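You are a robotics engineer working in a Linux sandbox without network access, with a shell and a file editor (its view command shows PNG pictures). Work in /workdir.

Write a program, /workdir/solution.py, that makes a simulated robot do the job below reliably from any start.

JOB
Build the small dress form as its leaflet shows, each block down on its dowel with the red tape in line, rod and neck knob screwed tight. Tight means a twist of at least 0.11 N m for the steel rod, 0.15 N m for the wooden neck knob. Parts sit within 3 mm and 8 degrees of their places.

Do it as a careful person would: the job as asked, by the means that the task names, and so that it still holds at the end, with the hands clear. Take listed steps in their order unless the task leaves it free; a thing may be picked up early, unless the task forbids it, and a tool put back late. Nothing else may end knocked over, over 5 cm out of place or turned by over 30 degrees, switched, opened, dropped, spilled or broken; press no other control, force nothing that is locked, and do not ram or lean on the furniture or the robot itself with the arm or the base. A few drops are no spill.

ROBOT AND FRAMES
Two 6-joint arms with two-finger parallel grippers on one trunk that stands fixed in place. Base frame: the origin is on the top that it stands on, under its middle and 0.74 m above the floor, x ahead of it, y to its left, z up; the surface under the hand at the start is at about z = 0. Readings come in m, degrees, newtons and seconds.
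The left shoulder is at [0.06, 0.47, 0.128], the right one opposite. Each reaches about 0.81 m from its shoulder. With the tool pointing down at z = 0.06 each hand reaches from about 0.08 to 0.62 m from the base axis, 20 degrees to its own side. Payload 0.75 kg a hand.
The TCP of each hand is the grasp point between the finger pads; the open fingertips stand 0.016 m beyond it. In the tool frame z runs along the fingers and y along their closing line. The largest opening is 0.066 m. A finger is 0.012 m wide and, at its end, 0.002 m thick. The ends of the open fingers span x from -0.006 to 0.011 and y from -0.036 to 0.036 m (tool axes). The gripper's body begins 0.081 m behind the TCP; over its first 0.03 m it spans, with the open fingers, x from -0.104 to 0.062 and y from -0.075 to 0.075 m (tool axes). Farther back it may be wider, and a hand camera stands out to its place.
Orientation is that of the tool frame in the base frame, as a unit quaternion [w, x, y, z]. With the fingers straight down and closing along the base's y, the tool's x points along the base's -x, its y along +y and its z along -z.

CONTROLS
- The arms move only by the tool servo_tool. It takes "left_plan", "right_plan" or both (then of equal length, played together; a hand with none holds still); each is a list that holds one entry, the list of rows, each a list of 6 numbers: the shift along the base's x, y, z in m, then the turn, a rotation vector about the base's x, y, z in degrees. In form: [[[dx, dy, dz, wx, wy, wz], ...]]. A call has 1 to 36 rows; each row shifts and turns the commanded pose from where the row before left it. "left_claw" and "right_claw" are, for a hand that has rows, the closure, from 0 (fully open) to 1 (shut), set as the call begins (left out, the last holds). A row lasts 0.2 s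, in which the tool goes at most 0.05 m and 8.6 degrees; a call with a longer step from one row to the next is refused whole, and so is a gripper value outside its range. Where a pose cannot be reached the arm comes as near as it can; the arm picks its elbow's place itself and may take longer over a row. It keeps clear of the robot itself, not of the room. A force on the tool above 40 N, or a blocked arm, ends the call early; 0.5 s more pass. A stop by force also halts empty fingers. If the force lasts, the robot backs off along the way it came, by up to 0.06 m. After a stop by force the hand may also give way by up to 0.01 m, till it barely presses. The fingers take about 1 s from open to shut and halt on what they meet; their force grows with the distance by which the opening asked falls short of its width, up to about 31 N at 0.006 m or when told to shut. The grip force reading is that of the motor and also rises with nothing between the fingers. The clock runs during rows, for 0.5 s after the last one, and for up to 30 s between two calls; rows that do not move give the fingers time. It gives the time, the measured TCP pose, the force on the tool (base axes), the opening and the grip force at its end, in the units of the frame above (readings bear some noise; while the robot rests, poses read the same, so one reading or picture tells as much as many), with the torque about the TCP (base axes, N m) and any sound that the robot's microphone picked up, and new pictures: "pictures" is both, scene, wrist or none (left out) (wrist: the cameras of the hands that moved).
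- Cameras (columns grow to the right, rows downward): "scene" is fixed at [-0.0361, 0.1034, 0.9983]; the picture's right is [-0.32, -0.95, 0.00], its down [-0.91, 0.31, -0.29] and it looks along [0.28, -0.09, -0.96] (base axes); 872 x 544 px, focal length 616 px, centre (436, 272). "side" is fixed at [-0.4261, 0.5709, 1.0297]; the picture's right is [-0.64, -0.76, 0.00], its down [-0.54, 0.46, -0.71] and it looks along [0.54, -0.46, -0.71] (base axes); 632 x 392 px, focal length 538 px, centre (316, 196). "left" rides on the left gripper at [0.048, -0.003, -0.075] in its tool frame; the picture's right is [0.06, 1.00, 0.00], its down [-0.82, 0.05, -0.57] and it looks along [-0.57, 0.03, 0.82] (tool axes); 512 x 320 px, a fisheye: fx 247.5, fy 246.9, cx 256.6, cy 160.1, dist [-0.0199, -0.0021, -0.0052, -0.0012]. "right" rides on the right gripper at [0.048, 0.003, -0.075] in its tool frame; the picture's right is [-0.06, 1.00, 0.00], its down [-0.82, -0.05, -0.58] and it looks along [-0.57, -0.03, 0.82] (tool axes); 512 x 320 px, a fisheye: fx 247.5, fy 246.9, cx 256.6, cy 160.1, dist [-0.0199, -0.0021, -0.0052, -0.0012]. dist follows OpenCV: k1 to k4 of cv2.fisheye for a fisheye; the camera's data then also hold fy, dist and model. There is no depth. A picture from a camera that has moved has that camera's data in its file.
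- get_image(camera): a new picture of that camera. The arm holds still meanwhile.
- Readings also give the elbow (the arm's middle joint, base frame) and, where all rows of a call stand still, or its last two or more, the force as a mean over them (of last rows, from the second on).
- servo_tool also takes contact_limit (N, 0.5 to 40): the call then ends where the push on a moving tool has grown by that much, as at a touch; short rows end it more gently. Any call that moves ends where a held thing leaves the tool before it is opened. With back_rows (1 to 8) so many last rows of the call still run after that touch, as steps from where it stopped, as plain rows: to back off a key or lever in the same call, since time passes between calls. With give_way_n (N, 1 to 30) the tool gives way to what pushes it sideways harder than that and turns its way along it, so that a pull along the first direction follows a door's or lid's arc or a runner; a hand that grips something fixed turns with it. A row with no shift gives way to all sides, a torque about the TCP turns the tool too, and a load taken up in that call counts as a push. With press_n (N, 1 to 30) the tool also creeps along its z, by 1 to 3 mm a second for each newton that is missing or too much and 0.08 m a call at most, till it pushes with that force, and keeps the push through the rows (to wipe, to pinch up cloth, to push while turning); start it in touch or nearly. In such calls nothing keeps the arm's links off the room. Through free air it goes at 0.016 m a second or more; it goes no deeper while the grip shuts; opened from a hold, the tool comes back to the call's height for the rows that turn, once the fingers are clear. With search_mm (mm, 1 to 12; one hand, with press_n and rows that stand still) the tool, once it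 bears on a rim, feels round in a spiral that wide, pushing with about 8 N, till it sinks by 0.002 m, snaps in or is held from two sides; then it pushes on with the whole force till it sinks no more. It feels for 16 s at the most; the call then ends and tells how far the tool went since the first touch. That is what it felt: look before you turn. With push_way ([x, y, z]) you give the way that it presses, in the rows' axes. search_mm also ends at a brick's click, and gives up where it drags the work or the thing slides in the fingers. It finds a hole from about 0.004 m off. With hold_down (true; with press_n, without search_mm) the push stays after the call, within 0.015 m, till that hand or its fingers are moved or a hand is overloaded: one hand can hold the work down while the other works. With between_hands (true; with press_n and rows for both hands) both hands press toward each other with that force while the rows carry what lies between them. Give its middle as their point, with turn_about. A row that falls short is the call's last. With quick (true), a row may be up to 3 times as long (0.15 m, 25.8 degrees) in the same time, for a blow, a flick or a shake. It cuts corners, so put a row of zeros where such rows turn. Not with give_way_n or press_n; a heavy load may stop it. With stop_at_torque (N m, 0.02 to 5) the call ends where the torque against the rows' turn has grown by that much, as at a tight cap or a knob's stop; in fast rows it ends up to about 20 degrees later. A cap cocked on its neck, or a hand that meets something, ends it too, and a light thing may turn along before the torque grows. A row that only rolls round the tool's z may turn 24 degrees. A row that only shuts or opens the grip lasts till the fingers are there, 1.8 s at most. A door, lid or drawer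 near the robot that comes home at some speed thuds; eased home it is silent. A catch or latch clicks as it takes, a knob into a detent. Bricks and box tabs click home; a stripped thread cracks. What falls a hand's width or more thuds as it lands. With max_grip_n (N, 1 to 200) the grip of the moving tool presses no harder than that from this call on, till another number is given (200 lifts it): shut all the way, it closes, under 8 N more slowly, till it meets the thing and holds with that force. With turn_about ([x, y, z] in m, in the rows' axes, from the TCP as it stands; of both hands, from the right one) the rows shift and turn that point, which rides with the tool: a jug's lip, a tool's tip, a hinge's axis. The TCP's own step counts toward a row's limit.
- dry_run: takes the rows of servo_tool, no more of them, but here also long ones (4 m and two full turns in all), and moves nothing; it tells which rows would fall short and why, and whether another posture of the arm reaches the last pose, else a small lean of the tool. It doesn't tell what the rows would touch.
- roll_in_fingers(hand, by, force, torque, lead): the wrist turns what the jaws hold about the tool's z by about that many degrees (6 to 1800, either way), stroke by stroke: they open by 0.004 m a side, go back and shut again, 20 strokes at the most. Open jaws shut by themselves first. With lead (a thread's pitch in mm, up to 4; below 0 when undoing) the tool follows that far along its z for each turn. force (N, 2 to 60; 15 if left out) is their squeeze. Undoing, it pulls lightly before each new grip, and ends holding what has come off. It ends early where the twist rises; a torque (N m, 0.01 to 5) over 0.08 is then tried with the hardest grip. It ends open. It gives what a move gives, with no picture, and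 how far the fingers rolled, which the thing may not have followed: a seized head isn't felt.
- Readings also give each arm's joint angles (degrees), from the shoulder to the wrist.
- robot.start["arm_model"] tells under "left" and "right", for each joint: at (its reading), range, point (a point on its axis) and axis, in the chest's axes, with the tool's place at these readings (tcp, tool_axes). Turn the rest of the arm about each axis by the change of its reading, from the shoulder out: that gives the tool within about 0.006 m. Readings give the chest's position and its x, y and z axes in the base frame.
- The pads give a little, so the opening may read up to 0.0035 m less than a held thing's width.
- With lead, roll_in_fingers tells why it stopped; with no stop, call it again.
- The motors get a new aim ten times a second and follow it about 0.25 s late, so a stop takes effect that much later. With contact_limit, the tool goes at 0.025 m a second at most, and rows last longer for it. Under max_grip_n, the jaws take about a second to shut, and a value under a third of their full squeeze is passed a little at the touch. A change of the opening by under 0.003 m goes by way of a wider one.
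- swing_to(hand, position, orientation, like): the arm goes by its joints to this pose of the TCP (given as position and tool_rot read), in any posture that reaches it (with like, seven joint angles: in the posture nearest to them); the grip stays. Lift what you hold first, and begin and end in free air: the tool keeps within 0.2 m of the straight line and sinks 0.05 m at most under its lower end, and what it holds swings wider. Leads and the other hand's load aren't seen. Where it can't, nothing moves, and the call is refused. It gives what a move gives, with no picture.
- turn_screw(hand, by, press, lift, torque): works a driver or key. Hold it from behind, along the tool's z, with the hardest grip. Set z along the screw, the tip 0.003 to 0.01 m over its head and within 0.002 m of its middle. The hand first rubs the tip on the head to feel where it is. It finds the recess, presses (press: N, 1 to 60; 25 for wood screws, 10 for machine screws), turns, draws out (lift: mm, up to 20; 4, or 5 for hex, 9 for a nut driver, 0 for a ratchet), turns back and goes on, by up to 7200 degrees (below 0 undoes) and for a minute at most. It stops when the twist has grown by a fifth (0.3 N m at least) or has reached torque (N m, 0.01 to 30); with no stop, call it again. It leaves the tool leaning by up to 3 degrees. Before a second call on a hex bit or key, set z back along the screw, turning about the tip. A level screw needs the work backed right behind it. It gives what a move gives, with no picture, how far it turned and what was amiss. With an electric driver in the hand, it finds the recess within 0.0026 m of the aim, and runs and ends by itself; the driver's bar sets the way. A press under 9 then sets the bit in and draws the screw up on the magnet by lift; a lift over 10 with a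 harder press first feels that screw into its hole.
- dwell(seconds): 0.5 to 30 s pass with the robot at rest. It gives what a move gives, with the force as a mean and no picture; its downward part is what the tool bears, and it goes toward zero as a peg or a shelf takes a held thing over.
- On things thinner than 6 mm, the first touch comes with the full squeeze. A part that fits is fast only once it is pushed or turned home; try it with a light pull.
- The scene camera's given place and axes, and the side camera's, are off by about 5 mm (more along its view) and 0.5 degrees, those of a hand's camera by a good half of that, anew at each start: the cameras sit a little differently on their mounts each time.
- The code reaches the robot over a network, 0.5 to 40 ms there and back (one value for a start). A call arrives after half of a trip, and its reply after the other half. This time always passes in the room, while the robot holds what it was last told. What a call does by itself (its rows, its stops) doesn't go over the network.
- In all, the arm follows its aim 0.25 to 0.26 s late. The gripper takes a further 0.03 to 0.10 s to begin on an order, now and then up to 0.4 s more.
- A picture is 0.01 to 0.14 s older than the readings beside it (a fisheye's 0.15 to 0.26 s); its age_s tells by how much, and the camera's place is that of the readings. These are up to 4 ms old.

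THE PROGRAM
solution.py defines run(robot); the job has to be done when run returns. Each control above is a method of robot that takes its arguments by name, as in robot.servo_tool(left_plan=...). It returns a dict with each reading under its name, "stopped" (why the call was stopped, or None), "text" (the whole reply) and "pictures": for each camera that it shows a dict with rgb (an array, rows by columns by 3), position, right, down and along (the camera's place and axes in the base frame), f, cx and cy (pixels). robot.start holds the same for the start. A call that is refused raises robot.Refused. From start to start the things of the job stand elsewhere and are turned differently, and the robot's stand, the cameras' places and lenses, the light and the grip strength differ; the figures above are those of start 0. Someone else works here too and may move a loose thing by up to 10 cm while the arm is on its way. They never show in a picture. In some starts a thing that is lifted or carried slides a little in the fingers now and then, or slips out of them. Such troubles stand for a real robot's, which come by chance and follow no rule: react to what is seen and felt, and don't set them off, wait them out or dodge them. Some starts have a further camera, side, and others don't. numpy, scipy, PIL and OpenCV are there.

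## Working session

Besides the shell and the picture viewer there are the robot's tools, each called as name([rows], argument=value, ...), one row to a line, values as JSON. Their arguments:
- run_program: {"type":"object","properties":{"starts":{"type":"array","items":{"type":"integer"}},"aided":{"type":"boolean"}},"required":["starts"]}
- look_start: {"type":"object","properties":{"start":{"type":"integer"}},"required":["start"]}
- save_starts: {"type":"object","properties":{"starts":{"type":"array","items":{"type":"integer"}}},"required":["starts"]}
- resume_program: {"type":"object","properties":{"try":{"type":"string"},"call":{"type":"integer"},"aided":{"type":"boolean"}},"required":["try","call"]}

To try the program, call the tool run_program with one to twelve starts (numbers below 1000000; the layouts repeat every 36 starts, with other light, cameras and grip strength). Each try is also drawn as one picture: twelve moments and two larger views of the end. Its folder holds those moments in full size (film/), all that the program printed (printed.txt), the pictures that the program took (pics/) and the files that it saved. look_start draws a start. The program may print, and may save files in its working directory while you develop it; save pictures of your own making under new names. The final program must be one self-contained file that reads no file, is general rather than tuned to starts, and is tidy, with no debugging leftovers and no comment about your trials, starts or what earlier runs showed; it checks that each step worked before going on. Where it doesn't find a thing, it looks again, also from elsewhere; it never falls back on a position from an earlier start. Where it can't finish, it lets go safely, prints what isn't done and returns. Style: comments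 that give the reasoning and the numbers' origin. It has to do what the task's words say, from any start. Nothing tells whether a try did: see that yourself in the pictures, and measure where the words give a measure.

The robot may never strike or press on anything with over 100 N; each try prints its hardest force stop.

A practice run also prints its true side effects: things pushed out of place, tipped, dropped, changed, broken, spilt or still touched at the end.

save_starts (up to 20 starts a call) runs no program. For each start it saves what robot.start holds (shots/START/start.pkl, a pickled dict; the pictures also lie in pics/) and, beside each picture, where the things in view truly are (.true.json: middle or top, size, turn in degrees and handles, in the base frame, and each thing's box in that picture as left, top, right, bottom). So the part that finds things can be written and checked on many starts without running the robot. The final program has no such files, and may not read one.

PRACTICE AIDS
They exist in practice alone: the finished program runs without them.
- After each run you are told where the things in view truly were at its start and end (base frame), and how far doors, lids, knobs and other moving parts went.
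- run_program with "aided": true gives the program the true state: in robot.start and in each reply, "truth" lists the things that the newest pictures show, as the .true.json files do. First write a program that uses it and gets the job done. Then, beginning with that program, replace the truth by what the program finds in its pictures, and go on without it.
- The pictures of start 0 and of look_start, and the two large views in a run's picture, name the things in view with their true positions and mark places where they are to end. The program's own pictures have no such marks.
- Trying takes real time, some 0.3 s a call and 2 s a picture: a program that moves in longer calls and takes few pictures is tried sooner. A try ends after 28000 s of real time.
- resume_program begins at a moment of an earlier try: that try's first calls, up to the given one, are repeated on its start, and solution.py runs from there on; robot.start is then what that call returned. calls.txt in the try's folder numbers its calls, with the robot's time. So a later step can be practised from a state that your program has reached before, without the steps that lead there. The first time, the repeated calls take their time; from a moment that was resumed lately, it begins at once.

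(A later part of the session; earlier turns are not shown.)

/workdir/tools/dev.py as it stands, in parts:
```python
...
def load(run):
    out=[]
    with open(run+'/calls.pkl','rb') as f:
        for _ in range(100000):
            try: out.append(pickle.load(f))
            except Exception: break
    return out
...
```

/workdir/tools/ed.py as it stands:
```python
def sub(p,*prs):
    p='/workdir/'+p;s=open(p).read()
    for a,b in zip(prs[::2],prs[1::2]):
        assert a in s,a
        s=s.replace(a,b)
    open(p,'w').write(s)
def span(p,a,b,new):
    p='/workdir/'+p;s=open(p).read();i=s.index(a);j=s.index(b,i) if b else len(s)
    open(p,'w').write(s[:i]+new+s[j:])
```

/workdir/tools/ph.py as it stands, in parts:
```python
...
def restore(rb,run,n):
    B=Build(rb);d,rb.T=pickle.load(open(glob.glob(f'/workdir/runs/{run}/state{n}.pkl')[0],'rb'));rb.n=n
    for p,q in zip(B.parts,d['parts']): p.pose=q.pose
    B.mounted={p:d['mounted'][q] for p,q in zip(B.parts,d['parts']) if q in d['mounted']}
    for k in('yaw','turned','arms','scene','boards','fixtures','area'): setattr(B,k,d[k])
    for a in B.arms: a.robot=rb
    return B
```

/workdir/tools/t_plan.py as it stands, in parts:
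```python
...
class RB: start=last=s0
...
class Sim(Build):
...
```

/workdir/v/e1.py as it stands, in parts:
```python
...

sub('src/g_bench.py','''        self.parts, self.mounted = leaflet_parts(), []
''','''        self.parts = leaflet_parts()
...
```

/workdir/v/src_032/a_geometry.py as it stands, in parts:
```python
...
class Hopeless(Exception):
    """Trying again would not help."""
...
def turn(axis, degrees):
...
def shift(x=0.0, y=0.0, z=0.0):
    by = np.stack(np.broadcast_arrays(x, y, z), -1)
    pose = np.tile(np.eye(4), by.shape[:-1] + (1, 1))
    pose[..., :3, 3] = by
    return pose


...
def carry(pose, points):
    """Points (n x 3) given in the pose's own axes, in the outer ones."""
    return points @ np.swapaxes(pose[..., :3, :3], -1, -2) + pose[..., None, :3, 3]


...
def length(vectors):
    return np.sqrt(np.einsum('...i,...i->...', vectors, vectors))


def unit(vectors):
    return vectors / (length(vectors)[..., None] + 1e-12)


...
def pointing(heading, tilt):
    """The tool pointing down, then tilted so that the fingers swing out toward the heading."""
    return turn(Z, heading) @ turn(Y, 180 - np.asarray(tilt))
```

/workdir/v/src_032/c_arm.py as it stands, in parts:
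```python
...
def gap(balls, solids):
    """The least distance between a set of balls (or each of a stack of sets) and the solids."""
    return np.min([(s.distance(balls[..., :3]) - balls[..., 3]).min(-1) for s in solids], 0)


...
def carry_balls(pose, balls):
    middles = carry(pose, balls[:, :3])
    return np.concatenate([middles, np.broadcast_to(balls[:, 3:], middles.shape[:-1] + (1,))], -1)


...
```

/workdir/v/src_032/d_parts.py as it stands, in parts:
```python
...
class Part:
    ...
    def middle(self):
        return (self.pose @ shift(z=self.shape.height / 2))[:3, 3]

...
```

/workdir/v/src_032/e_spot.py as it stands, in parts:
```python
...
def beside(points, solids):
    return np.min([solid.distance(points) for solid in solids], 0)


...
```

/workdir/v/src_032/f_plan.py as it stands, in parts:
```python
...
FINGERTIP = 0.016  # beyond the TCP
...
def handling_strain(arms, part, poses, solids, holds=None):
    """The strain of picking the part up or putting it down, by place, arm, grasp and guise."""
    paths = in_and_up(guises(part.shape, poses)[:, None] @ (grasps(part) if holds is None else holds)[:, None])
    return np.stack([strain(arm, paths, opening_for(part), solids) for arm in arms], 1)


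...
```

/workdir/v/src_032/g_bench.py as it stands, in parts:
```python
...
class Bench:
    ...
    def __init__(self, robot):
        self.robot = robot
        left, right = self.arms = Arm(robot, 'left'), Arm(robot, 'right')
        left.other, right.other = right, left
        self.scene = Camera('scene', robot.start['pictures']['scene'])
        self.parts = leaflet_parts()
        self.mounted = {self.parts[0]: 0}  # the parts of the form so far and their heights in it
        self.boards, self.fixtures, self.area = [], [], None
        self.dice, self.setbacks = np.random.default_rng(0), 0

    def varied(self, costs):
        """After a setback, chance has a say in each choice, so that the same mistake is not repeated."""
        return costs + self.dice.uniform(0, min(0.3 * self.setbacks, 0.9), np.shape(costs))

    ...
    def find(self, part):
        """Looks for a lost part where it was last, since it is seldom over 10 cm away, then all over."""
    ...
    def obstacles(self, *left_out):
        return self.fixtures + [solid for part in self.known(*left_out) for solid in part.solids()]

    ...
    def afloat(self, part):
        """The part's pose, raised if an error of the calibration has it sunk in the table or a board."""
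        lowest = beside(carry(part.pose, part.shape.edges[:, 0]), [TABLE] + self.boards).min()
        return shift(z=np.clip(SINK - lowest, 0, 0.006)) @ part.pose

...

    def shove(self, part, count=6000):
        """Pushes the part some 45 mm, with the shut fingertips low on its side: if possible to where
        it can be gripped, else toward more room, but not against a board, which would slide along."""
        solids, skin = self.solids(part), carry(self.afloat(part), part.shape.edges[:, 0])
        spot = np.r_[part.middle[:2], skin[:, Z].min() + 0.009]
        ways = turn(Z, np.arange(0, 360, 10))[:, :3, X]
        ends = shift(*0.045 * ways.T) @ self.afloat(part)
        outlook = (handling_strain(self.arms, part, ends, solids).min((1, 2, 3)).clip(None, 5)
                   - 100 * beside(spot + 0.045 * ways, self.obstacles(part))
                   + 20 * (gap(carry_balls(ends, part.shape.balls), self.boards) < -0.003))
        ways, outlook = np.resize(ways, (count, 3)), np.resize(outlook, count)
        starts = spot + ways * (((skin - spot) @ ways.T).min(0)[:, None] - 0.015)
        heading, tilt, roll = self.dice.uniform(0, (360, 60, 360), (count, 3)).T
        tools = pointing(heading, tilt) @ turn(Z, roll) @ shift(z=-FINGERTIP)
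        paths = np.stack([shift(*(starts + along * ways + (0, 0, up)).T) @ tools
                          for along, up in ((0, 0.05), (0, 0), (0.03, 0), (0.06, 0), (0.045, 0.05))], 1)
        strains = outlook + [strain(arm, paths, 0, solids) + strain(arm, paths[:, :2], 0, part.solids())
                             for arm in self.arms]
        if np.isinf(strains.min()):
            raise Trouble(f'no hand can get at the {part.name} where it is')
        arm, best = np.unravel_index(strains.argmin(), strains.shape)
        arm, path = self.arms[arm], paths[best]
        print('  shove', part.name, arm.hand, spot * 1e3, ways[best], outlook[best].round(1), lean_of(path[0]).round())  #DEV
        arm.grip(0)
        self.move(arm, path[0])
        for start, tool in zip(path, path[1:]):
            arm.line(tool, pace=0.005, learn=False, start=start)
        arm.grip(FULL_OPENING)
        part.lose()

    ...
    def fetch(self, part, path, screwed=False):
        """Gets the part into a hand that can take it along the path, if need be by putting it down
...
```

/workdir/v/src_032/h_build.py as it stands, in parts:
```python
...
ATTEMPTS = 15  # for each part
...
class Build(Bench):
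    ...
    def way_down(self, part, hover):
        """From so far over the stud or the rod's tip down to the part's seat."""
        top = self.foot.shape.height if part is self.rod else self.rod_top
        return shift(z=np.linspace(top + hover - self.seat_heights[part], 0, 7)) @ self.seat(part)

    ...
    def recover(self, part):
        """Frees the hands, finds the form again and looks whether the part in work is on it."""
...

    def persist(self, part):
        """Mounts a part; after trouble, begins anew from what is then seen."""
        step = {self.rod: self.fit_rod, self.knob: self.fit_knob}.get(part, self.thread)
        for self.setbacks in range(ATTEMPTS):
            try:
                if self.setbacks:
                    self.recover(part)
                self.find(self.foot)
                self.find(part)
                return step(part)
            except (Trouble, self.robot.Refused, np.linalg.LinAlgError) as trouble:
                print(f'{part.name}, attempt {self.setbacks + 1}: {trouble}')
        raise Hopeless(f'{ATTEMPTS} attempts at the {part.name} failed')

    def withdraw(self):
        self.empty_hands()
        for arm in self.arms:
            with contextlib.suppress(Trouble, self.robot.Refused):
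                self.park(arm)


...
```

```bash
cd /workdir && awk '/== waist/,/== bust/' runs/032_start165/out.txt | grep -v -E "register|steer|refit (neck|shoulder)" | cut -c1-200; echo; awk '/== neck piece/,/tightened/' runs/032_start173/out.txt | grep -v -E "register|steer" | cut -c1-420 | head -40; echo;  awk '/== bust/,/== shoulder/' runs/032_start161/out.txt | grep -v -E "register|steer|refit neck" | cut -c1-200; echo; awk '/== hip/,/== high/' runs/032_start147/out.txt | grep -v -E "register|steer|refit (neck|sh|bu|wa)" | cut -c1-200
```

```text
== waist block call 548 sim 892 real 1350 cpu 48 rss 247
  shove bust block left [120.4 352.8  21. ] [-0.9 -0.5  0. ] 3.4 133.0
      refit bust block 0.61 [-0.5  0.9  0.   1.3  0.8  0.2]
  shove bust block left [ 80.9 340.8   9. ] [0.9 0.3 0. ] 24.1 130.0
      refit bust block 0.62 [-0.4 -0.1  0.  -0.1  0.5 -0.1]
  shove bust block left [113.6 342.1  14.3] [-0.8 -0.6  0. ] -3.3 149.0
      refit bust block 0.64 [ 0.2 -0.3  0.  -0.4 -0.3 -0.1]
  fetch bust block left -20.0 [ 65.2 318.9  -0.5] 0.0 (array([300., 264.,  12.]), np.float64(0.0))
      refit bust block 0.74 [ 0.  -0.2  1.   0.   0.   0.4]
    gripped bust block 0.053 0.055266666666666665 [-0.1 -0.8  0.2 -0.1 -0.1 -0.1]
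      own bust block 0.61 [ 0.9 -0.3  0.1  0.1  0.5 -0.1]
      refit bust block 0.61 [ 1.3  0.3 -0.1 -0.   0.   0.4]
  fetch bust block left 55.0 [301.6 264.5  11.9] 0.0 None
      refit bust block 0.62 [-0.3  0.1 -0.4 -0.   0.  -0.4]
    gripped bust block 0.0525 0.055266666666666665 [ 0.9  0.7  0.3  0.2 -0.4  0.1]
      own bust block 0.69 [-1.4  0.3 -0.2  0.4  0.1 -3.6]
      hold bust block 4 [ 0.9 -1.3 -0.5 -0.8 -0.1  4. ] vs truth [ 3.  -0.9 -1.5] yaw -1 tilt 0/0
      own bust block 0.63 [-0.5  1.7  0.2  1.4  0.1 -2.3]
      hold bust block 4 [ 0.9 -0.3 -0.5 -0.8 -0.1  2.5] vs truth [ 2.6 -0.8 -1.7] yaw -0 tilt 0/0
      above -0.2 seat 0.183 [ -1.5   5.1 215.1] q6 96.0 [0.1, 2.2, 6.6] [-0.06, -0.11, 0.0] 0.0525 true [-3.  1.] z 0.184 yaw -121.0 tilt 0 rod 77.0 foot 4.0 0
      yaw 0.67 -0.1 [1, 2, 1, 0]
== bust block call 695 sim 1232 real 1798 cpu 79 rss 289

== neck piece call 680 sim 1143 real 1817 cpu 69 rss 253
      track 0.59 [ 0.8  1.3  0.6 -0.  -0.  -0.5]
  foot [ 260.6 -104.4   -0.5] [252.6 -96.4  -0.5] [417.  420.3] [19.7 16.2] 0.005
  fetch neck knob right 135.0 [ 171.  -343.6   19.9] 119.0 (array([ 253.5, -276. ,   26. ]), np.float64(90.0))
      refit neck knob 0.72 [ 0.2 -0.8 -2.   0.7 -2.6 -0.2]
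   [694] servo_tool: None ["right hand out of reach, approached as far as the arm can: row 4 (row 4: the arm would meet the robot's body; short by 0.005 m and 0.0 degrees)"]
neck knob, attempt 1: the right arm stopped: out of reach
      refit foot 0.91 [-0.9 -1.3  0.  -0.  -0.   0. ]
      on form neck knob 0.09 [-6.4 -1.  -1.4  2.4  0.5 -0.4]
      refit neck knob 0.56 [ 0.   0.   0.   0.   0.1 -0.1]
      track 0.63 [ 1.9  1.  -0.2 -0.  -0.  -0.5]
  foot [ 261.5 -104.6   -0.7] [253.5 -96.6  -0.7] [417.3 420.6] [20.2 18.2] 0.005
  fetch neck knob right 135.0 [ 171.1 -343.5   19.8] 120.0 (array([  96.8, -105.1,   14. ]), np.float64(90.0))
      refit neck knob 0.74 [-0.1 -0.7 -1.5  0.7 -2.1 -0.4]
   [742] servo_tool: None ["right hand out of reach, approached as far as the arm can: row 3 (row 3: the arm would meet the robot's body; short by 0.005 m and 0.0 degrees)"]
neck knob, attempt 2: the right arm stopped: out of reach
      refit foot 0.91 [-1.9 -1.   0.  -0.  -0.   0. ]
      on form neck knob 0.09 [-4.9 -2.3 -3.4 -6.4  4.  -0.1]
      refit neck knob 0.57 [ 0.  -0.   0.   0.1 -0.  -0.1]
      track 0.57 [ 0.1  0.3  0.7 -0.  -0.   0.1]
  foot [ 259.8 -105.4   -0.1] [251.8 -97.4  -0.1] [415.8 419.1] [21.5 16.2] 0.004
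  fetch neck knob right 135.0 [ 171.  -343.5   19.8] 121.0 (array([ 147.1, -263.2,   14. ]), np.float64(90.0))
      refit neck knob 0.73 [ 0.1 -1.1 -2.   0.7 -1.8 -0.4]
   [789] servo_tool: None ["right hand out of reach, approached as far as the arm can: row 3 (row 3: the arm would meet the robot's body; short by 0.005 m and 0.0 degrees)"]
neck knob, attempt 3: the right arm stopped: out of reach
      refit foot 0.91 [-0.3 -0.3  0.  -0.  -0.   0. ]
      on form neck knob 0.13 [-1.5  0.8 -4.2 -2.6  0.7  0.1]
      refit neck knob 0.56 [ 0.   0.   0.  -0.1  0.3  0. ]
      track 0.64 [ 1.9  0.9 -0.6 -0.  -0.  -0. ]
  foot [ 261.4 -104.7   -0.7] [253.4 -96.7  -0.7] [417.1 420.4] [20.3 17.5] 0.005
  fetch neck knob right -135.0 [ 170.9 -343.3   20. ] 120.0 (array([258.8, 182.9,  26. ]), np.float64(90.0))
      refit neck knob 0.61 [-0.2  0.4 -1.4  0.3 -0.  -0.4]
    gripped neck knob 0.0263 0.028 [ 0.6 -0.4  0.6 -0.   0.1 -0.3]
      own neck knob 0.63 [ 1.3 -0.3 -0.  -1.2  0.6  0. ]
      refit neck knob 0.32 [ 0.2  5.1 -4.3  5.6 -3.2 -1.5]
      refit neck knob 0.64 [-0.1  0.  -0.   0.  -0.2 -0.2]
  fetch neck knob left 90.0 [257.6 194.9  28.2] 124.0 (array([215.3, 255.1,  26. ]), np.float64(90.0))
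      refit neck knob 0.72 [-0.9 -0.5  1.9  1.6 -1.3 -0.5]
    gripped neck knob 0.0263 0.028 [ 0.9  0.1  0.8  0.  -0.2  0. ]
      own neck knob 0.77 [ 1.1 -0.1 -0.5 -0.4  0.4  1.5]

== bust block call 578 sim 957 real 1499 cpu 49 rss 252
  dislodge shoulder block left 0.02 0.039825 0.065825 0.0 0.0
      refit shoulder block 0.7 [-1.   1.1  2.4 -0.  -0.   0.2]
    gripped shoulder block 0.0427 0.039825 [-0.6 -0.1  1.3 -0.2  0.1  0.1]
   [587] servo_tool: stopped in row 4 (left hand): the held thing left the tool; the commanded pose is now the measured one ['stopped in row 4 (left hand): the held thing left the tool; the commanded 
shoulder block, attempt 1: the left arm stopped: stopped in row 4 (left hand): the held thing left the tool; the commanded pose is now the measured one
      refit foot 0.85 [-0.9  0.5  0.  -0.  -0.   0. ]
      on form shoulder block 0.24 [ -3.3  -6.6  -1.1  -4.1   7.  -27.6]
      refit shoulder block 0.6 [ 0.1 -0.3  0.  -0.6 -0.2 -0.1]
  fetch shoulder block left -38.0 [267.   10.7  -2.9] 0.0 (array([264., 102.,  12.]), np.float64(0.0))
      refit shoulder block 0.65 [-0.9  2.2  2.8 -0.   0.  -0.5]
    gripped shoulder block 0.0425 0.039825 [-0.4  0.9 -1.6  0.1  0.2  0.1]
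      own shoulder block 0.76 [  0.9   2.3 -13.5  -0.8  -0.6  -0.5]
shoulder block, attempt 2: the fingers are 35 mm apart instead of 40 mm
    aside shoulder block 0 [102. 138.   0.]
      refit foot 0.86 [ 0.  0.  0. -0. -0.  0.]
      on form shoulder block 0.29 [ 3.1 -1.6 -3.1 -0.9  0.8 -2.1]
      refit shoulder block 0.67 [ 0.3 -0.1 -0.1  0.  -1.   0.2]
  fetch shoulder block left 55.0 [101.9 138.3  -3.1] 0.0 None
      refit shoulder block 0.73 [ 0.2  0.4  2.2 -0.   0.   0.6]
    gripped shoulder block 0.0437 0.039825 [ 0.9  0.1 -2.7  0.3 -0.3  0.1]
      own shoulder block 0.79 [ 0.6  0.1  1.8 -1.   2.2  0.4]
      hold shoulder block 4 [-1.4 -2.3  0.1  1.1  0.1 -0.3] vs truth [-0.1 -0.8  0.7] yaw 0 tilt 3/3
        settle [ 1.6  0.4  3.  -0.1 -0.2  0.2] [1.2, -3.3, 1.9]
        settle [ 1.5 -1.2 -2.7 -0.1  0.1  0.2] [-2.8, 4.4, -3.3]
        settle [ 1.   0.1 -0.4  0.1  0.   0.1] [-0.5, 1.1, -0.5]
      own shoulder block 0.68 [ 1.4  3.  -0.3 -0.7 -0.2  0.5]
      hold shoulder block 4 [-2.2 -2.9 -1.   0.8  0.1 -0.9] vs truth [-1.5 -0.5 -0.8] yaw -0 tilt 1/0
      above 0.2 seat 0.228 [  1.1   5.8 254.9] q6 46.0 [1.3, -1.3, 1.1] [0.02, -0.03, 0.01] 0.0436 true [2. 0.] z 0.229 yaw 90.0 tilt 0 rod -3.0 foot 90.0 0
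      yaw 0.65 -0.2 [0, -1, -1, 0, 0]
== shoulder block call 723 sim 1220 real 1862 cpu 66 rss 252

== hip block call 379 sim 655 real 1001 cpu 41 rss 252
  fetch high hip block left 0.0 [203.1 309.   12.3] 0.0 (array([282.,  66.,   0.]), np.float64(0.0))
      refit high hip block 0.74 [ 0.2 -0.5  1.2 -0.   0.   0.1]
    gripped high hip block 0.0502 0.04806 [ 1.  -0.7  1.5 -0.  -0.  -0.2]
   [388] servo_tool: stopped in row 4 (left hand): the held thing left the tool; the commanded pose is now the measured one ['stopped in row 4 (left hand): the held thing left the tool; the commanded 
high hip block, attempt 1: the left arm stopped: stopped in row 4 (left hand): the held thing left the tool; the commanded pose is now the measured one
      refit foot 0.81 [-0.2  0.2  0.  -0.  -0.   0. ]
      on form high hip block 0.26 [ 0.1 -2.7 -1.   4.8  3.1 -9.4]
      refit high hip block 0.65 [ 0.  -0.  -0.  -0.  -0.1  0. ]
  fetch high hip block left 0.0 [202.4 310.8  12.6] 0.0 (array([282.,  66.,   0.]), np.float64(0.0))
      refit high hip block 0.71 [ 0.3 -0.1  1.  -0.   0.   0.3]
    gripped high hip block 0.0499 0.04806 [-0.1 -0.   1.2  0.   0.1  0.3]
      own high hip block 0.84 [ 0.5  0.3 -0.5 -0.2  0.  -0. ]
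      refit high hip block 0.85 [-0.2  0.3  1.7  0.  -0.   0.4]
  fetch high hip block left 55.0 [283.3  64.2   1.7] 0.0 None
      refit high hip block 0.83 [-0.2  0.6 -0.6 -0.  -0.  -1.3]
    gripped high hip block 0.0501 0.04806 [ 0.1  0.6 -0.4  0.1  0.1  0.3]
      own high hip block 0.74 [-0.6 -0.9  0.6 -0.9  0.5 -1.1]
      hold high hip block 3 [ 1.3 -0.3 -2.1  0.5 -0.5  1. ] vs truth [ 0.4 -0.4 -1.7] yaw -1 tilt 0/0
        settle [ 1.2  0.  -0.3 -0.1 -0.   0.1] [-0.2, 0.2, -0.2]
        settle [ 0.4  0.5 -0.5  0.   0.  -0.1] [0.6, -0.4, 0.2]
      own high hip block 0.52 [-0.9  0.5  2.2 -0.6  0.6  0.2]
      hold high hip block 4 [ 0.5  0.4 -1.6  1.2 -0.6 -0.4] vs truth [ 0.5 -0.1 -1.1] yaw -0 tilt 1/0
      above -0.1 seat 0.116 [  1.6   4.1 145.7] q6 94.0 [0.0, 1.7, 5.5] [-0.03, -0.05, -0.05] 0.0503 true [0. 0.] z 0.117 yaw 64.0 tilt 0 rod -63.0 foot 164.0 0
      yaw 0.68 0.3 [0, 0]
== high hip block call 491 sim 869 real 1265 cpu 50 rss 252
```

```bash
cd /workdir && awk '/== waist/,/== bust/' runs/023_start57/out.txt | grep -E "shove|dislodge|fetch|aside|attempt" | cut -c1-200; cat > /tmp/g.py <<'E'
import sys,glob; sys.path.insert(0,'/workdir/tools')
from dev import *
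import numpy as np
C=load('runs/032_start165');last=None
for n in range(548,660):
    name,k,r=C[n]
    T={t['name']:t for t in r.get('truth',[])}
    h='left' if 'left_plan' in k else 'right' if 'right_plan' in k else None
    cur=[(T[x]['centre'],T[x]['yaw'],T[x]['tilt']) if x in T else None for x in('bust block','block board')]
    if cur!=last and cur[0]: print(n,name,h and (r[h+'_position'],r[h+'_contact_force']),cur)
    last=cur
E
python3 /tmp/g.py | cut -c1-200; ls runs/032_start165/pics | head -3;  ls runs/032_start165/pics | wc -l; cat tools/sheet.py
```

```text
  shove bust block left [120.9 352.6  21. ] 207.0 133.0
  shove bust block left [ 80.1 342.8   9.2] 23.0 133.0
  shove bust block left [113.8 345.1  15.1] 215.0 146.0
  fetch bust block left -38.0 [ 76.1 315.    0.1] 0.0 (array([ 228., -150.,   12.]), np.float64(0.0))
  fetch bust block left 55.0 [ 230.  -151.6   12.7] 0.0 None
548 servo_tool ([0.2114, 0.1074, 0.225], [0.2, -0.1, -1.9]) [([0.125, 0.347, 0.039], 38.0, 0), ([0.24, 0.305, 0.006], -90.0, 0)]
553 servo_tool ([0.1435, 0.3498, 0.031], [1.5, -0.5, -2.3]) [([0.109, 0.344, 0.036], 38.0, 21), ([0.24, 0.305, 0.006], -90.0, 0)]
554 servo_tool ([0.1189, 0.3347, 0.032], [0.9, -0.1, -1.0]) [([0.086, 0.335, 0.027], 42.0, 0), ([0.24, 0.305, 0.006], -90.0, 0)]
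555 servo_tool ([0.1288, 0.3425, 0.0812], [-1.1, -1.2, -2.0]) [([0.085, 0.335, 0.027], 43.0, 0), ([0.24, 0.305, 0.006], -90.0, 0)]
580 servo_tool ([0.0395, 0.3296, 0.0167], [-3.0, -3.1, -1.8]) [([0.093, 0.34, 0.027], 46.0, 1), ([0.242, 0.305, 0.006], -90.0, 0)]
581 servo_tool ([0.0685, 0.3404, 0.0169], [-2.6, -2.2, -0.9]) [([0.119, 0.338, 0.027], 72.0, 2), ([0.261, 0.306, 0.006], -94.0, 0)]
582 servo_tool ([0.0556, 0.3357, 0.0666], [0.8, 0.2, -1.0]) [([0.119, 0.338, 0.027], 75.0, 0), ([0.261, 0.306, 0.006], -94.0, 0)]
606 servo_tool ([0.1488, 0.3645, 0.0269], [2.0, 0.4, 3.2]) [([0.118, 0.337, 0.027], 76.0, 0), ([0.261, 0.306, 0.006], -94.0, 0)]
607 servo_tool ([0.1252, 0.3466, 0.0273], [-0.7, 1.8, 0.3]) [([0.094, 0.324, 0.027], 78.0, 0), ([0.261, 0.306, 0.006], -94.0, 0)]
608 servo_tool ([0.1021, 0.3267, 0.0277], [-0.4, 1.6, 0.4]) [([0.071, 0.315, 0.027], 75.0, 0), ([0.261, 0.306, 0.006], -94.0, 0)]
638 servo_tool ([0.0583, 0.3146, 0.0319], [-0.9, 0.0, 6.3]) [([0.07, 0.315, 0.027], 75.0, 0), ([0.261, 0.306, 0.006], -94.0, 0)]
639 servo_tool ([0.0582, 0.3159, 0.0557], [1.0, 0.0, -2.3]) [([0.07, 0.316, 0.05], 75.0, 1), ([0.261, 0.306, 0.006], -94.0, 0)]
640 servo_tool ([0.3008, 0.265, 0.0733], [0.1, 0.2, 0.1]) [([0.299, 0.262, 0.063], -90.0, 1), ([0.261, 0.306, 0.006], -94.0, 0)]
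643 servo_tool ([0.3003, 0.2662, 0.0594], [0.5, -1.0, 0.3]) [([0.298, 0.263, 0.049], -90.0, 1), ([0.261, 0.306, 0.006], -94.0, 0)]
644 servo_tool ([0.3012, 0.2663, 0.0483], [-1.8, 4.3, 11.9]) [([0.299, 0.263, 0.039], -89.0, 1), ([0.261, 0.305, 0.006], -94.0, 0)]
646 servo_tool ([0.3024, 0.2662, 0.0486], [1.4, -1.6, -0.6]) [([0.3, 0.263, 0.039], -89.0, 0), ([0.261, 0.305, 0.006], -94.0, 0)]
000_left.json
000_left.png
000_right.json
478
import sys,glob,os
from PIL import Image, ImageDraw
run,a,b=sys.argv[1],int(sys.argv[2]),int(sys.argv[3]);cols=int(sys.argv[4]) if len(sys.argv)>4 else 6
fs=[f for f in sorted(glob.glob(f'/workdir/runs/{run}/pics/*.png'),key=lambda f:int(os.path.basename(f).split('_')[0])) if a<=int(os.path.basename(f).split('_')[0])<=b]
w=1920//cols;h=w*5//8
o=Image.new('RGB',(w*cols,h*((len(fs)+cols-1)//cols)))
for i,f in enumerate(fs):
    im=Image.open(f).convert('RGB').resize((w,h),Image.LANCZOS);d=ImageDraw.Draw(im);d.rectangle((0,0,62,12),fill='black');d.text((2,0),os.path.basename(f)[:-4],fill='yellow');o.paste(im,(i%cols*w,i//cols*h))
o.save('/tmp/sheet.png')
```

```bash
cd /workdir && cat > /tmp/e.py <<'E'
import sys; sys.path.insert(0,'/workdir/tools')
from ed import *
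span('src/g_bench.py','    def shove(self',"        strains = outlook + [",'''    def shove(self, part, count=10000):
        """Pushes the part 45 or 70 mm, with the shut fingertips low on its side: if possible to where
        it can be gripped, else toward more room, but not against a board, which would slide along."""
        solids, skin = self.solids(part), carry(self.afloat(part), part.shape.edges[:, 0])
        spot = np.r_[part.middle[:2], skin[:, Z].min() + 0.009]
        pushes = np.vstack([far * turn(Z, np.arange(0, 360, 10))[:, :3, X] for far in (0.045, 0.07)])
        ends = shift(*pushes.T) @ self.afloat(part)
        outlook = (handling_strain(self.arms, part, ends, solids).min((1, 2, 3)).clip(None, 5)
                   + 100 * (length(pushes) - beside(spot + pushes, self.obstacles(part)))
                   + 20 * (gap(carry_balls(ends, part.shape.balls), self.boards) < -0.003))
        pushes, outlook = np.resize(pushes, (count, 3)), np.resize(outlook, count)
        touches = spot + unit(pushes) * ((skin - spot) @ unit(pushes).T).min(0)[:, None]
        heading, tilt, roll = self.dice.uniform(0, (360, 60, 360), (count, 3)).T
        tools, back = pointing(heading, tilt) @ turn(Z, roll) @ shift(z=-FINGERTIP), -0.015 * unit(pushes)
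        paths = np.stack([shift(*(touches + along + (0, 0, up)).T) @ tools for along, up in
                          ((back, 0.05), (back, 0), (pushes / 3, 0), (pushes, 0), (pushes + back, 0.05))], 1)
''')
sub('src/g_bench.py','spot * 1e3, ways[best],','spot * 1e3, pushes[best] * 1e3,',
'''        self.dice, self.setbacks = np.random.default_rng(0), 0
''','''        self.dice, self.whim = np.random.default_rng(0), 0
''','min(0.3 * self.setbacks, 0.9)','self.whim')
span('src/h_build.py','    def persist(self','    def withdraw','''    def persist(self, part):
        """Mounts a part. After trouble it begins anew from what is then seen, and the more often the
        same kind of trouble has come up, the more it varies its choices."""
        step = {self.rod: self.fit_rod, self.knob: self.fit_knob}.get(part, self.thread)
        self.whim, kinds = 0, []
        for attempt in range(1, ATTEMPTS + 1):
            try:
                if kinds:
                    self.recover(part)
                self.find(self.foot)
                self.find(part)
                return step(part)
            except (Trouble, self.robot.Refused, np.linalg.LinAlgError) as trouble:
                print(f'{part.name}, attempt {attempt}: {trouble}')
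                kinds.append([letter for letter in str(trouble) if letter.isalpha()])
                self.whim = 0.6 * kinds.count(kinds[-1]) - 0.3
        raise Hopeless(f'{ATTEMPTS} attempts at the {part.name} failed')

''')
E
python3 /tmp/e.py; grep -n setbacks src/*.py tools/*.py; cat > /tmp/s.py <<'E'
import sys; sys.path.insert(0,'/workdir/tools')
from t_plan import *
class R2(RB): pass
for seed in range(2):
    B0=restore(R2,'032_start165',548);B=Sim(RB);B.__dict__.update(vars(B0));B.log='';B.dice=np.random.default_rng(seed);p=B.cur=B.parts[6]
    del R2.n
    t=time.time();B.fetch(p,B.way_down(p,.012));print(B.log,time.time()-t)
E
python3 /tmp/s.py 2>&1 | grep -v -E "steer|settle" | cut -c1-200 & python3 tools/t_plan.py 21 29 35; wait
```

```text
  shove bust block left [120.4 352.8  21. ] [-53.6 -45.    0. ] 4.9 122.0
  dislodge bust block left 1.9 0.055266666666666665 0.066 0.8080026030925838 0.0
    gripped bust block 0.0 0.055266666666666665 [ 0.  0.  0.  0. -0. -0.]
    aside bust block 0 [282. 264.  12.]
  fetch bust block left 0.0 [282. 264.  12.] 0.0 (array([282., 264.,  12.]), np.float64(0.0))
    gripped bust block 0.0 0.055266666666666665 [ 0.  0. -0.  0.  0.  0.]
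  fetch bust block left 55.0 [282. 264.  12.] 0.0 None
    gripped bust block 0.0 0.055266666666666665 [ 0.  0. -0.  0.  0.  0.]
~>~LLL 9.379406929016113
  shove bust block left [120.4 352.8  21. ] [42.3 15.4  0. ] 7.6 124.0
  shove bust block left [162.6 368.2  21. ] [60.6 35.   0. ] 1.9 148.0
  fetch bust block left 38.0 [217.9 400.1  11.7] 0.0 (array([282., 282.,  12.]), np.float64(0.0))
    gripped bust block 0.0 0.055266666666666665 [-0. -0. -0.  0.  0.  0.]
  fetch bust block left 55.0 [282. 282.  12.] 0.0 None
    gripped bust block 0.0 0.055266666666666665 [-0. -0.  0. -0. -0.  0.]
~>~>LL 13.792165756225586
21  RL R L LLL L ~>L LL L RL 36s 4730
29  R R R LL L L LL R ~>R(90)RR 42s 4415
35  R R RL LL LL L L R ~>RR 43s 4447
```

```bash
cd /workdir && python3 tools/build.py && python3 tools/names.py solution.py; awk 'length>120{print FILENAME": "FNR": "$0}' solution.py; sed -n 110,151p src/a_geometry.py; cat src/b_camera.py src/e_sight.py
```

```text
2227 lines; longest 128
undefined set()
unused {'_', 'run'}
self attrs set()
solution.py: 833:     colours = picked(view, pixels[:, None, None] + stride * ((offsets[:, None] * across[:, None])[:, :, None] + lanes[:, None]))
solution.py: 854:         steps = (steps + dice.normal(size=(12, 20, 6)) @ scatter * np.linspace(0, 1.2, 12)[:, None, None]).reshape(-1, 6)
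solution.py: 1437:             pose, score = fit(shape, part.pose if lean else level(part.pose), views, (*doubt, lean, lean, lean or spin), others)
solution.py: 1458:         merit = 60 * clear.clip(None, 0.02) - 4 * distance[able] + tilt[able] / 100 + self.dice.uniform(0, 0.1, len(clear))
solution.py: 1584:         return joint_room(angles).min() > -3 and gap(arm.balls(angles, laden=False), self.solids(arm.held)).min() > -0.001
solution.py: 2105:             if self.lower(arm, hover, 0.022) and any(self.lower(arm, pose, 0.02) for pose in [over_shoulder, *to_each_side]):
JOINT_LOW = np.array([-170, -90, 23, -165, 14, -168])
JOINT_HIGH = np.array([170, 67, 168, 165, 122, 168])


def link_poses(shoulder, angles):
    """The poses of the six links, each with its origin on its joint's axis, and of the tool."""
    reaches = (shoulder, None, UPPER_ARM, (0, 0, FOREARM), None, None)
    pose, poses = np.eye(4), []
    for k, (axis, reach) in enumerate(zip(JOINT_AXES, reaches)):
        joint = turn(axis, angles[..., k])
        if reach is not None:
            joint[..., :3, 3] = reach
        pose = pose @ joint
        poses.append(pose)
    return poses + [pose @ shift(z=WRIST_TO_TCP)]


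def joint_angles(shoulder, tool):
    """Angles that reach the tool's pose with the elbow up and the wrist bent; nan out of reach."""
    wrist = tool[..., :3, 3] - WRIST_TO_TCP * tool[..., :3, 2] - shoulder
    upper, crook = length(UPPER_ARM), np.arctan2(UPPER_ARM[X], UPPER_ARM[Z])
    cosine = (length(wrist) ** 2 - upper ** 2 - FOREARM ** 2) / (2 * upper * FOREARM)
    bend = np.arccos(np.where(np.abs(cosine) <= 1, cosine, np.nan))
    waist = np.arctan2(wrist[..., Y], wrist[..., X])
    lift = (np.arctan2(length(wrist[..., :2]), wrist[..., Z])
            - np.arctan2(FOREARM * np.sin(bend), upper + FOREARM * cosine))
    rest = turn(Y, -np.degrees(lift + bend)) @ turn(Z, -np.degrees(waist)) @ tool
    return np.degrees(np.stack([
        waist, lift - crook, bend + crook, np.arctan2(rest[..., 1, 2], rest[..., 0, 2]),
        np.arccos(np.clip(rest[..., 2, 2], -1, 1)), np.arctan2(rest[..., 2, 1], -rest[..., 2, 0])], -1))


def joint_room(angles):
    """Degrees to the nearest joint limit; negative where there is no such posture."""
    return np.nan_to_num(np.minimum(angles - JOINT_LOW, JOINT_HIGH - angles).min(-1), nan=-99)


def pointing(heading, tilt):
    """The tool pointing down, then tilted so that the fingers swing out toward the heading."""
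    return turn(Z, heading) @ turn(Y, 180 - np.asarray(tilt))


# ----------------------------------------------------------------------------------- cameras

class Camera:
    """A lens, where it is mounted and, for a hand's camera, the arm that carries it."""

    def __init__(self, name, picture, arm=None):
        self.name, self.arm = name, arm
        self.focal = np.array([picture['f'], picture.get('fy', picture['f'])])
        self.centre = np.array([picture['cx'], picture['cy']]) - 0.5  # to pixel indices
        self.fisheye = picture.get('dist')
        self.size = np.array(picture['rgb'].shape[1::-1])
        pose = shift(*picture['position'])
        axes = np.array([picture['right'], picture['down'], picture['along']]).T
        pose[:3, :3] = Rotation.from_matrix(axes).as_matrix()
        self.given_mount = inverse(arm.tool_at(arm.motors)) @ pose if arm else pose
        self.mount_error = np.zeros(6)

    @property
    def mount(self):
        return nudge(self.given_mount, self.mount_error)

    def _stretch(self, angle):
        k, a2 = self.fisheye, angle * angle
        return 1 + a2 * (k[0] + a2 * (k[1] + a2 * (k[2] + a2 * k[3])))

    def pixels(self, points):
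        """Where points in the camera's axes are seen."""
        if self.fisheye is None:
            scale = 1 / np.maximum(points[..., Z], 1e-3)
        else:
            aside = length(points[..., :2]) + 1e-12
            angle = np.arctan2(aside, points[..., Z])
            scale = angle * self._stretch(np.minimum(angle, 1.3)) / aside
        return points[..., :2] * scale[..., None] * self.focal + self.centre

    def rays(self, pixels):
        """Unit rays in the camera's axes."""
        flat = (pixels - self.centre) / self.focal
        ahead = np.ones(flat.shape[:-1])
        if self.fisheye is not None:
            angle = seen = length(flat) + 1e-12
            for _ in range(8):
                angle = seen / self._stretch(np.minimum(angle, 1.3))
            ahead = seen / np.tan(angle)
        return unit(np.concatenate([flat, ahead[..., None]], -1))


class View:
    """One picture, the motor angles at its moment and the balls that stand for the arms in it."""

    def __init__(self, camera, rgb, screens):
        self.camera, self.rgb, self.screens = camera, rgb, screens
        self.motors = camera.arm.motors if camera.arm else None
        self.jitter = np.zeros(6)  # what the motors' counting steps leave of this pose's error
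        self.corners = None
        self.place()

    def place(self):
        """Works the camera's pose out from the calibration as it stands."""
        arm = self.camera.arm
        carrier = arm.tool_at(self.motors + arm.offsets) if arm else np.eye(4)
        self.pose = nudge(carrier @ self.camera.mount, self.jitter)
        self.eye, self.clear_to = self.pose[:3, 3], None

    def pixels(self, points):
        return self.camera.pixels((points - self.eye) @ self.pose[:3, :3])

    def shows(self, points):
        """Which points are in the picture and not behind an arm."""
        if self.clear_to is None:
            columns, rows = (np.arange(1, size, 3) for size in self.camera.size)
            rays = self.camera.rays(np.stack(np.meshgrid(columns, rows), -1))
            clear_to = np.where(rays[..., Z] > 0.55, 9.0, 0)  # a fisheye's corners are black
            for middle, radius in zip((self.screens[:, :3] - self.eye) @ self.pose[:3, :3], self.screens[:, 3]):
                rim = np.sqrt(max(middle @ middle - (radius + 0.002) ** 2, 0))
                if rim > 0.02:  # nearer than that is only the camera's own housing
                    clear_to[(rays @ middle > rim) & (clear_to > rim)] = rim
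            self.clear_to = np.pad(clear_to, 1)
        cell = np.clip(self.pixels(points) / 3 + 1, 0, np.array(self.clear_to.shape[::-1]) - 1).astype(int)
        return length(points - self.eye) + 0.002 < self.clear_to[cell[..., 1], cell[..., 0]]

    def find_corners(self):
        """SIFT features as rays and descriptors; none on the black fingers, which ride along."""
        grey = cv2.cvtColor(self.rgb, cv2.COLOR_RGB2GRAY)
        dark = cv2.morphologyEx(np.uint8(grey < 45), cv2.MORPH_OPEN, np.ones((11, 11)))
        sift = cv2.SIFT_create(900, contrastThreshold=0.02, enable_precise_upscale=True)
        spots, looks = sift.detectAndCompute(grey, 1 - cv2.dilate(dark, np.ones((15, 15))))
        if looks is None:
            looks = np.zeros((0, 128), np.float32)
        pixels = np.array([spot.pt for spot in spots]).reshape(-1, 2)
        self.corners = self.camera.rays(pixels), np.sqrt(looks / (looks.sum(1, keepdims=True) + 1e-6))


# ------------------------------------------------------------------------------- calibration

# Expected sizes of the errors: the task's figures for the cameras and, for the joints, its
# "2 to 6 degrees" at the hand, most of which arises in the wrist.
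JOINT_DOUBT = [1.5, 0.7, 0.7, 4.0, 1.5, 2.0]
HAND_MOUNT_DOUBT = [0.003] * 3 + [0.25] * 3
FIXED_MOUNT_DOUBT = [0.006, 0.006, 0.012] + [0.5] * 3
JITTER_DOUBT = [0.0004] * 3 + [0.07] * 3


def matched_corners(first, second):
    """Index pairs of the features that look alike and agree on one motion of the camera."""
    (rays1, looks1), (rays2, looks2) = first.corners, second.corners
    none = np.zeros((0, 2), int)
    if min(len(rays1), len(rays2)) < 15:
        return none
    unlike = 2 - 2 * looks1 @ looks2.T
    rows = np.arange(len(rays1))
    best, mutual = unlike.argmin(1), unlike.argmin(0)
    nearest = unlike[rows, best]
    unlike[rows, best] = 4
    clear = (nearest < 0.6 * unlike.min(1)) & (mutual[best] == rows)
    pairs = np.c_[rows, best][clear]
    if len(pairs) < 15:
        return none
    a, b = rays1[pairs[:, 0]], rays2[pairs[:, 1]]
    _, agree = cv2.findEssentialMat(a[:, :2] / a[:, 2:], b[:, :2] / b[:, 2:], np.eye(3),
                                    cv2.RANSAC, 0.99, 0.004, 60)
    return none if agree is None or agree.sum() < 12 else pairs[agree.ravel() > 0]


def sightings(views):
    """Features seen in three views or more, as rows of view number, point number and ray."""
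    for view in views:
        if view.corners is None:
            view.find_corners()
    counts = [len(view.corners[0]) for view in views]
    first = np.cumsum([0] + counts)
    links = np.vstack([matched_corners(views[i], views[j]) + first[[i, j]]
                       for i, j in itertools.combinations(range(len(views)), 2)])
    graph = coo_matrix((np.ones(len(links)), links.T), (first[-1], first[-1]))
    point = connected_components(graph, directed=False)[1]
    seen_in = np.repeat(np.arange(len(views)), counts)
    times = np.bincount(point)
    in_views = np.bincount(np.unique(np.c_[point, seen_in], axis=0)[:, 0])
    keep = ((in_views >= 3) & (in_views >= 0.9 * times))[point]
    rays = np.vstack([view.corners[0] for view in views])
    return seen_in[keep], np.unique(point[keep], return_inverse=True)[1], rays[keep]


def summed(index, values, count):
    """Sums of the values that share an index."""
    picker = coo_matrix((np.ones(len(index)), (index, np.arange(len(index)))), (count, len(index)))
    return (picker @ values.reshape(len(index), -1)).reshape((count,) + values.shape[1:])


def view_levers(views, unknowns):
    """How each view's pose (m, radians) answers to each unknown (m, degrees)."""
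    column = {id(values): k for k, (values, _) in enumerate(unknowns)}
    to_radians = np.diag([1, 1, 1] + [np.radians(1)] * 3)
    levers = np.zeros((len(views), 6, len(unknowns), 6))
    for lever, view in zip(levers, views):
        arm, carrier = view.camera.arm, np.eye(3)
        if arm:
            links = link_poses(arm.shoulder, view.motors + arm.offsets)
            carrier = links[-1][:3, :3]
            for k, (link, axis) in enumerate(zip(links, JOINT_AXES)):
                spin = np.radians(link[:3, axis])
                lever[:, column[id(arm.offsets)], k] = np.r_[np.cross(spin, view.eye - link[:3, 3]), spin]
            lever[:, column[id(view.jitter)]] = to_radians
        lever[:, column[id(view.camera.mount_error)]] = np.kron(np.eye(2), carrier) @ to_radians
    return levers.reshape(6 * len(views), -1)


def calibrate(views):
    """Bundle adjustment of the joints' offsets, the cameras' mounts and the features' places.

    Returns the places of the features that fit."""
    cameras = list(dict.fromkeys(view.camera for view in views))
    unknowns = [(c.mount_error, HAND_MOUNT_DOUBT if c.arm else FIXED_MOUNT_DOUBT) for c in cameras]
    unknowns += [(c.arm.offsets, JOINT_DOUBT) for c in cameras if c.arm]
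    unknowns += [(view.jitter, JITTER_DOUBT) for view in views if view.camera.arm]
    trust = np.concatenate([doubt for _, doubt in unknowns]) ** -2.0
    seen_in, point, own_rays = sightings(views)
    if len(point) < 300:
        raise Trouble('the pictures share too few features to calibrate the arms')
    n, m = len(views), point.max() + 1
    focal = np.array([view.camera.focal[0] for view in views])[seen_in]
    places = None
    # The tolerance (pixels) shrinks from that of the raw readings to that of the features.
    for tolerance in [30] * 3 + [10] * 3 + [3] * 4 + [1] * 5 + [0.6] * 5:
        poses = np.array([view.pose for view in views])[seen_in]
        eyes, rays = poses[:, :3, 3], np.einsum('nij,nj->ni', poses[:, :3, :3], own_rays)
        if places is None:
            across = np.eye(3) * 1.001 - rays[:, :, None] * rays[:, None]
            near = across @ (eyes + 0.4 * rays)[..., None]
            places = np.linalg.solve(summed(point, across, m), summed(point, near, m))[..., 0]
        toward, distance = unit(places[point] - eyes), length(places[point] - eyes)
        miss = length(toward - rays) * focal
        weight = focal / np.hypot(tolerance, miss)
        error = (toward - rays) * weight[:, None]
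        by_place = (np.eye(3) - toward[:, :, None] * toward[:, None]) * (weight / distance)[:, None, None]
        by_pose = np.concatenate([-by_place, crosser(rays) * weight[:, None, None]], 2)
        # The places are eliminated first (Schur complement), which leaves a small system.
        give = np.linalg.inv(summed(point, by_place.mT @ by_place, m) + 100 * np.eye(3))
        place_pull = summed(point, by_place.mT @ error[..., None], m)
        coupling = summed(point * n + seen_in, by_place.mT @ by_pose, m * n)
        coupling = coupling.reshape(m, n, 3, 6).transpose(0, 2, 1, 3).reshape(m, 3, 6 * n)
        passed = (give @ coupling).reshape(3 * m, 6 * n)
        stiffness = np.einsum('ab,aij->aibj', np.eye(n), summed(seen_in, by_pose.mT @ by_pose, n))
        stiffness = stiffness.reshape(6 * n, 6 * n) - coupling.reshape(3 * m, 6 * n).T @ passed
        pull = summed(seen_in, by_pose.mT @ error[..., None], n).ravel() - passed.T @ place_pull.ravel()
        levers = view_levers(views, unknowns)
        now = np.concatenate([values for values, _ in unknowns])
        step = -np.linalg.solve(levers.T @ stiffness @ levers + np.diag(trust), levers.T @ pull + trust * now)
        places = places - (give @ place_pull)[..., 0] - (passed @ (levers @ step)).reshape(m, 3)
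        for (values, _), change in zip(unknowns, step.reshape(-1, 6)):
            values += change
        for view in views:
            view.place()
    if np.median(miss) > 1:
        for values, _ in unknowns:
            values[:] = 0
        for view in views:
            view.place()
        raise Trouble('the pictures do not agree on a calibration of the arms')
    return places[np.bincount(point, miss < 1) >= 3]


# ---------------------------------------------------------------- fitting a part to pictures

FINEST = 1600  # pixels a metre; closer pictures are read in strides, as the shapes are no truer than that


def sharpness(view, point):
    return view.camera.focal[0] / length(view.eye - point)


def in_sight(view, shape, pose, points, others):
    """Which of a part's points are in the picture and not behind itself, the others or an arm."""
    places = carry(pose, points)
    toward, seen = unit(view.eye - places), view.shows(places)
    steps = np.array([0.002, 0.005, 0.009, 0.014, 0.02, 0.028, 0.04])[:, None]
    seen &= ~shape.contains(points[:, None] + steps * (toward @ pose[:3, :3])[:, None]).any(1)
    for other in others:
        nearest = ((other.middle - places) * toward).sum(1)
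        if length(places + nearest.clip(0)[:, None] * toward - other.middle).min(initial=1) < 0.07:
            along = np.maximum(nearest[:, None] + np.linspace(-0.045, 0.045, 10), 0.003)
            probes = carry(inverse(other.pose), places[:, None] + along[..., None] * toward[:, None])
            seen &= ~other.shape.contains(probes).any(1)
    return seen


def picked(view, pixels):
    flat = pixels.reshape(len(pixels), -1, 2).astype(np.float32)
    colours = cv2.remap(view.rgb, flat, None, cv2.INTER_LINEAR, borderMode=cv2.BORDER_REPLICATE)
    return colours.reshape(pixels.shape[:-1] + (3,)).astype(np.float32)


def edge_evidence(view, shape, pose, others, reach):
    """Looks across each edge that should show, `reach` pixels to either side.

    Gives for each edge: its weight, its shift (pixels) per shift and turn of the part about its
    middle and, step by step, the strength (0 to 1) and exact offset of a colour change there."""
    toward = carry(inverse(pose), view.eye[None]) - shape.edges[:, 0]
    facing = (shape.edges[:, 2:] @ toward[..., None])[..., 0] > 0
    edges = shape.edges[np.where(shape.drawn, facing.any(1), facing[:, 0] != facing[:, 1])]
    edges = edges[in_sight(view, shape, pose, edges[:, 0], others)]
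    if not len(edges):
        return None
    places, span = carry(pose, edges[:, 0]), edges[:, 1] @ pose[:3, :3].T
    pixels = view.pixels(places + 1e-4 * np.eye(4, 3)[:, None])
    stride = max(1, sharpness(view, places.mean(0)) / FINEST)
    pixels, slopes = pixels[3], (pixels[:3] - pixels[3]) / 1e-4 / stride
    along = np.einsum('ink,ni->nk', slopes, span)
    size = length(along)
    across = unit(along)[:, ::-1] * [1, -1]
    push = np.einsum('ink,nk->ni', slopes, across)
    lever = np.c_[push, np.radians(np.cross(places - (pose @ shift(z=shape.height / 2))[:3, 3], push))]
    offsets = np.arange(-reach - 2, reach + 3)
    lanes = unit(along)[:, None] * (np.clip(size, 2, 8)[:, None] * np.linspace(-0.4, 0.4, 4))[..., None]
    colours = picked(view, pixels[:, None, None] + stride * ((offsets[:, None] * across[:, None])[:, :, None] + lanes[:, None]))
    # Hue counts more than brightness, which shadows and the weave change as well.
    colours = colours @ np.float32([[0.33, 1.6, 0.8], [0.33, -1.6, 0.8], [0.33, 0, -1.6]])
    mean = colours.mean(2)
    change = length(mean[:, 2:] - mean[:, :-2])
    before, here, after = change[:, :-2], change[:, 1:-1], change[:, 2:]
    askew = length(colours[:, 2:-2, 3] - colours[:, 2:-2, 0]) * 2.5 / np.clip(size, 2, 8)[:, None]
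    strength = here ** 2 / (here ** 2 + 4 * askew ** 2 + (5 + 0.06 * mean[:, 2:-2, 0]) ** 2)
    strength *= (here > before) & (here >= after)
    exact = offsets[2:-2] + np.clip(0.5 * (after - before) / (2 * here - before - after + 1e-6), -1, 1)
    return np.minimum(size, 6) / 6, lever, strength, exact


def searched(weight, lever, strength, doubt):
    """The step that lays the most edges on colour changes. The best of many random steps are varied
    again and again, by ever less, while the changes are blurred ever less."""
    dice, reach, steps = np.random.default_rng(0), strength.shape[1] // 2, np.zeros((20, 6))
    for blur in np.geomspace(max(1, reach / 8), 1, 5):
        pull = np.pad(cv2.GaussianBlur(strength, (0, 1), blur) * 2.5 * blur, ((0, 0), (1, 1))).clip(0, 1)
        stiffness = np.diag(doubt ** -2) + steps.any() * (lever.T * weight) @ lever / blur ** 2
        scatter = np.linalg.inv(np.linalg.cholesky(stiffness))
        steps = (steps + dice.normal(size=(12, 20, 6)) @ scatter * np.linspace(0, 1.2, 12)[:, None, None]).reshape(-1, 6)
        columns = np.clip(steps @ lever.T + reach + 1.5, 0, 2 * reach + 2).astype(int)
        merit = pull[np.arange(len(weight)), columns] @ weight - 0.002 * length(steps / doubt) ** 2
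        steps = steps[np.argsort(-merit)[:20]]
    return steps[0]


def fit(shape, pose, views, doubt, others=(), rounds=4):
    """Lays the part's edges over those in the pictures. Returns the pose and the share that match.

    doubt is how far off the given pose may be: shifts and turns about the part's middle, in the
    base's axes. The first round searches that range at random; the later ones only refine."""
    lift = shift(z=shape.height / 2)
    given = middle = pose @ lift
    doubt = np.maximum(doubt, 1e-6)
    for k in range(rounds):
        sharpest = min(FINEST, max((sharpness(view, middle[:3, 3]) for view in views), default=0))
        reach = 5 if k else int(np.clip(4 + 2.5 * doubt[:3].max() * sharpest, 6, 40))
        found = [edge_evidence(view, shape, middle @ inverse(lift), others, reach) for view in views]
        if not any(found):
            return pose, 0.0
        weight, lever, strength, exact = (np.concatenate(c) for c in zip(*filter(None, found)))
        rows = np.arange(len(weight))
        step = np.zeros(6) if k else searched(weight / weight.sum(), lever, strength, doubt)
        for blur in (1.5, 1.2, 1.0, 1.0):
            match = strength * np.exp(-0.5 * ((exact - (lever @ step)[:, None]) / blur) ** 2)
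            best = match.argmax(1)
            trusted = lever.T * weight * match[rows, best] / 0.5 ** 2
            step = np.linalg.solve(trusted @ lever + np.diag(doubt ** -2),
                                   trusted @ exact[rows, best] - between(given, middle) / doubt ** 2)
        middle = nudge(middle, step)
    if not shape.is_block:  # a turn about its own axis does not show, so none is reported
        middle = middle @ turn(Z, -between(given, middle)[3:] @ middle[:3, Z])
    return middle @ inverse(lift), match[rows, best] @ weight / (weight.sum() + 2)


def agreed_pose(shape, pose, views, exact, others):
    """Fits the part to each picture by itself and weighs the results. A picture tells the turn about
    its line of sight well and, if it is among the `exact` ones, the shift across it; the rest poorly.

    Returns the pose and the number of exact pictures that show the part."""
    spot = shift(z=min(0.015, shape.height / 2))  # the lower end is what has to meet the form
    for doubt in ([0.003] * 3 + [4] * 3, [0.002] * 3 + [2] * 3):
        place = pose @ spot
        weights, steps, count = [np.diag([0.004 ** -2] * 3 + [4 ** -2] * 3)], [np.zeros(6)], 0
        for view in views:
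            found, score = fit(shape, pose, [view], doubt, others)
            if score > POOR_FIT:
                sight, pixel = unit(place[:3, 3] - view.eye), 1 / sharpness(view, place[:3, 3])
                along, across = np.outer(sight, sight), np.eye(3) - np.outer(sight, sight)
                aside = np.hypot(pixel / 2, 0.0004) if view in exact else 0.003
                weights.append(score * block_diag(across / aside ** 2 + along / 0.005 ** 2,
                                                  (along + across / 9) / (1 + (pixel / 0.001) ** 2)))
                steps.append(between(place, found @ spot))
                count += view in exact
        weights, steps, belief = np.array(weights), np.array(steps), np.ones(len(steps))
        for _ in range(5):
            step = np.linalg.solve(np.einsum('n,nij->ij', belief, weights),
                                   np.einsum('n,nij,nj->i', belief, weights, steps))
            belief = 1 / (1 + np.einsum('ni,nij,nj->n', steps - step, weights, steps - step) / 9)
        pose = nudge(place, step) @ inverse(spot)
    return pose, count
```

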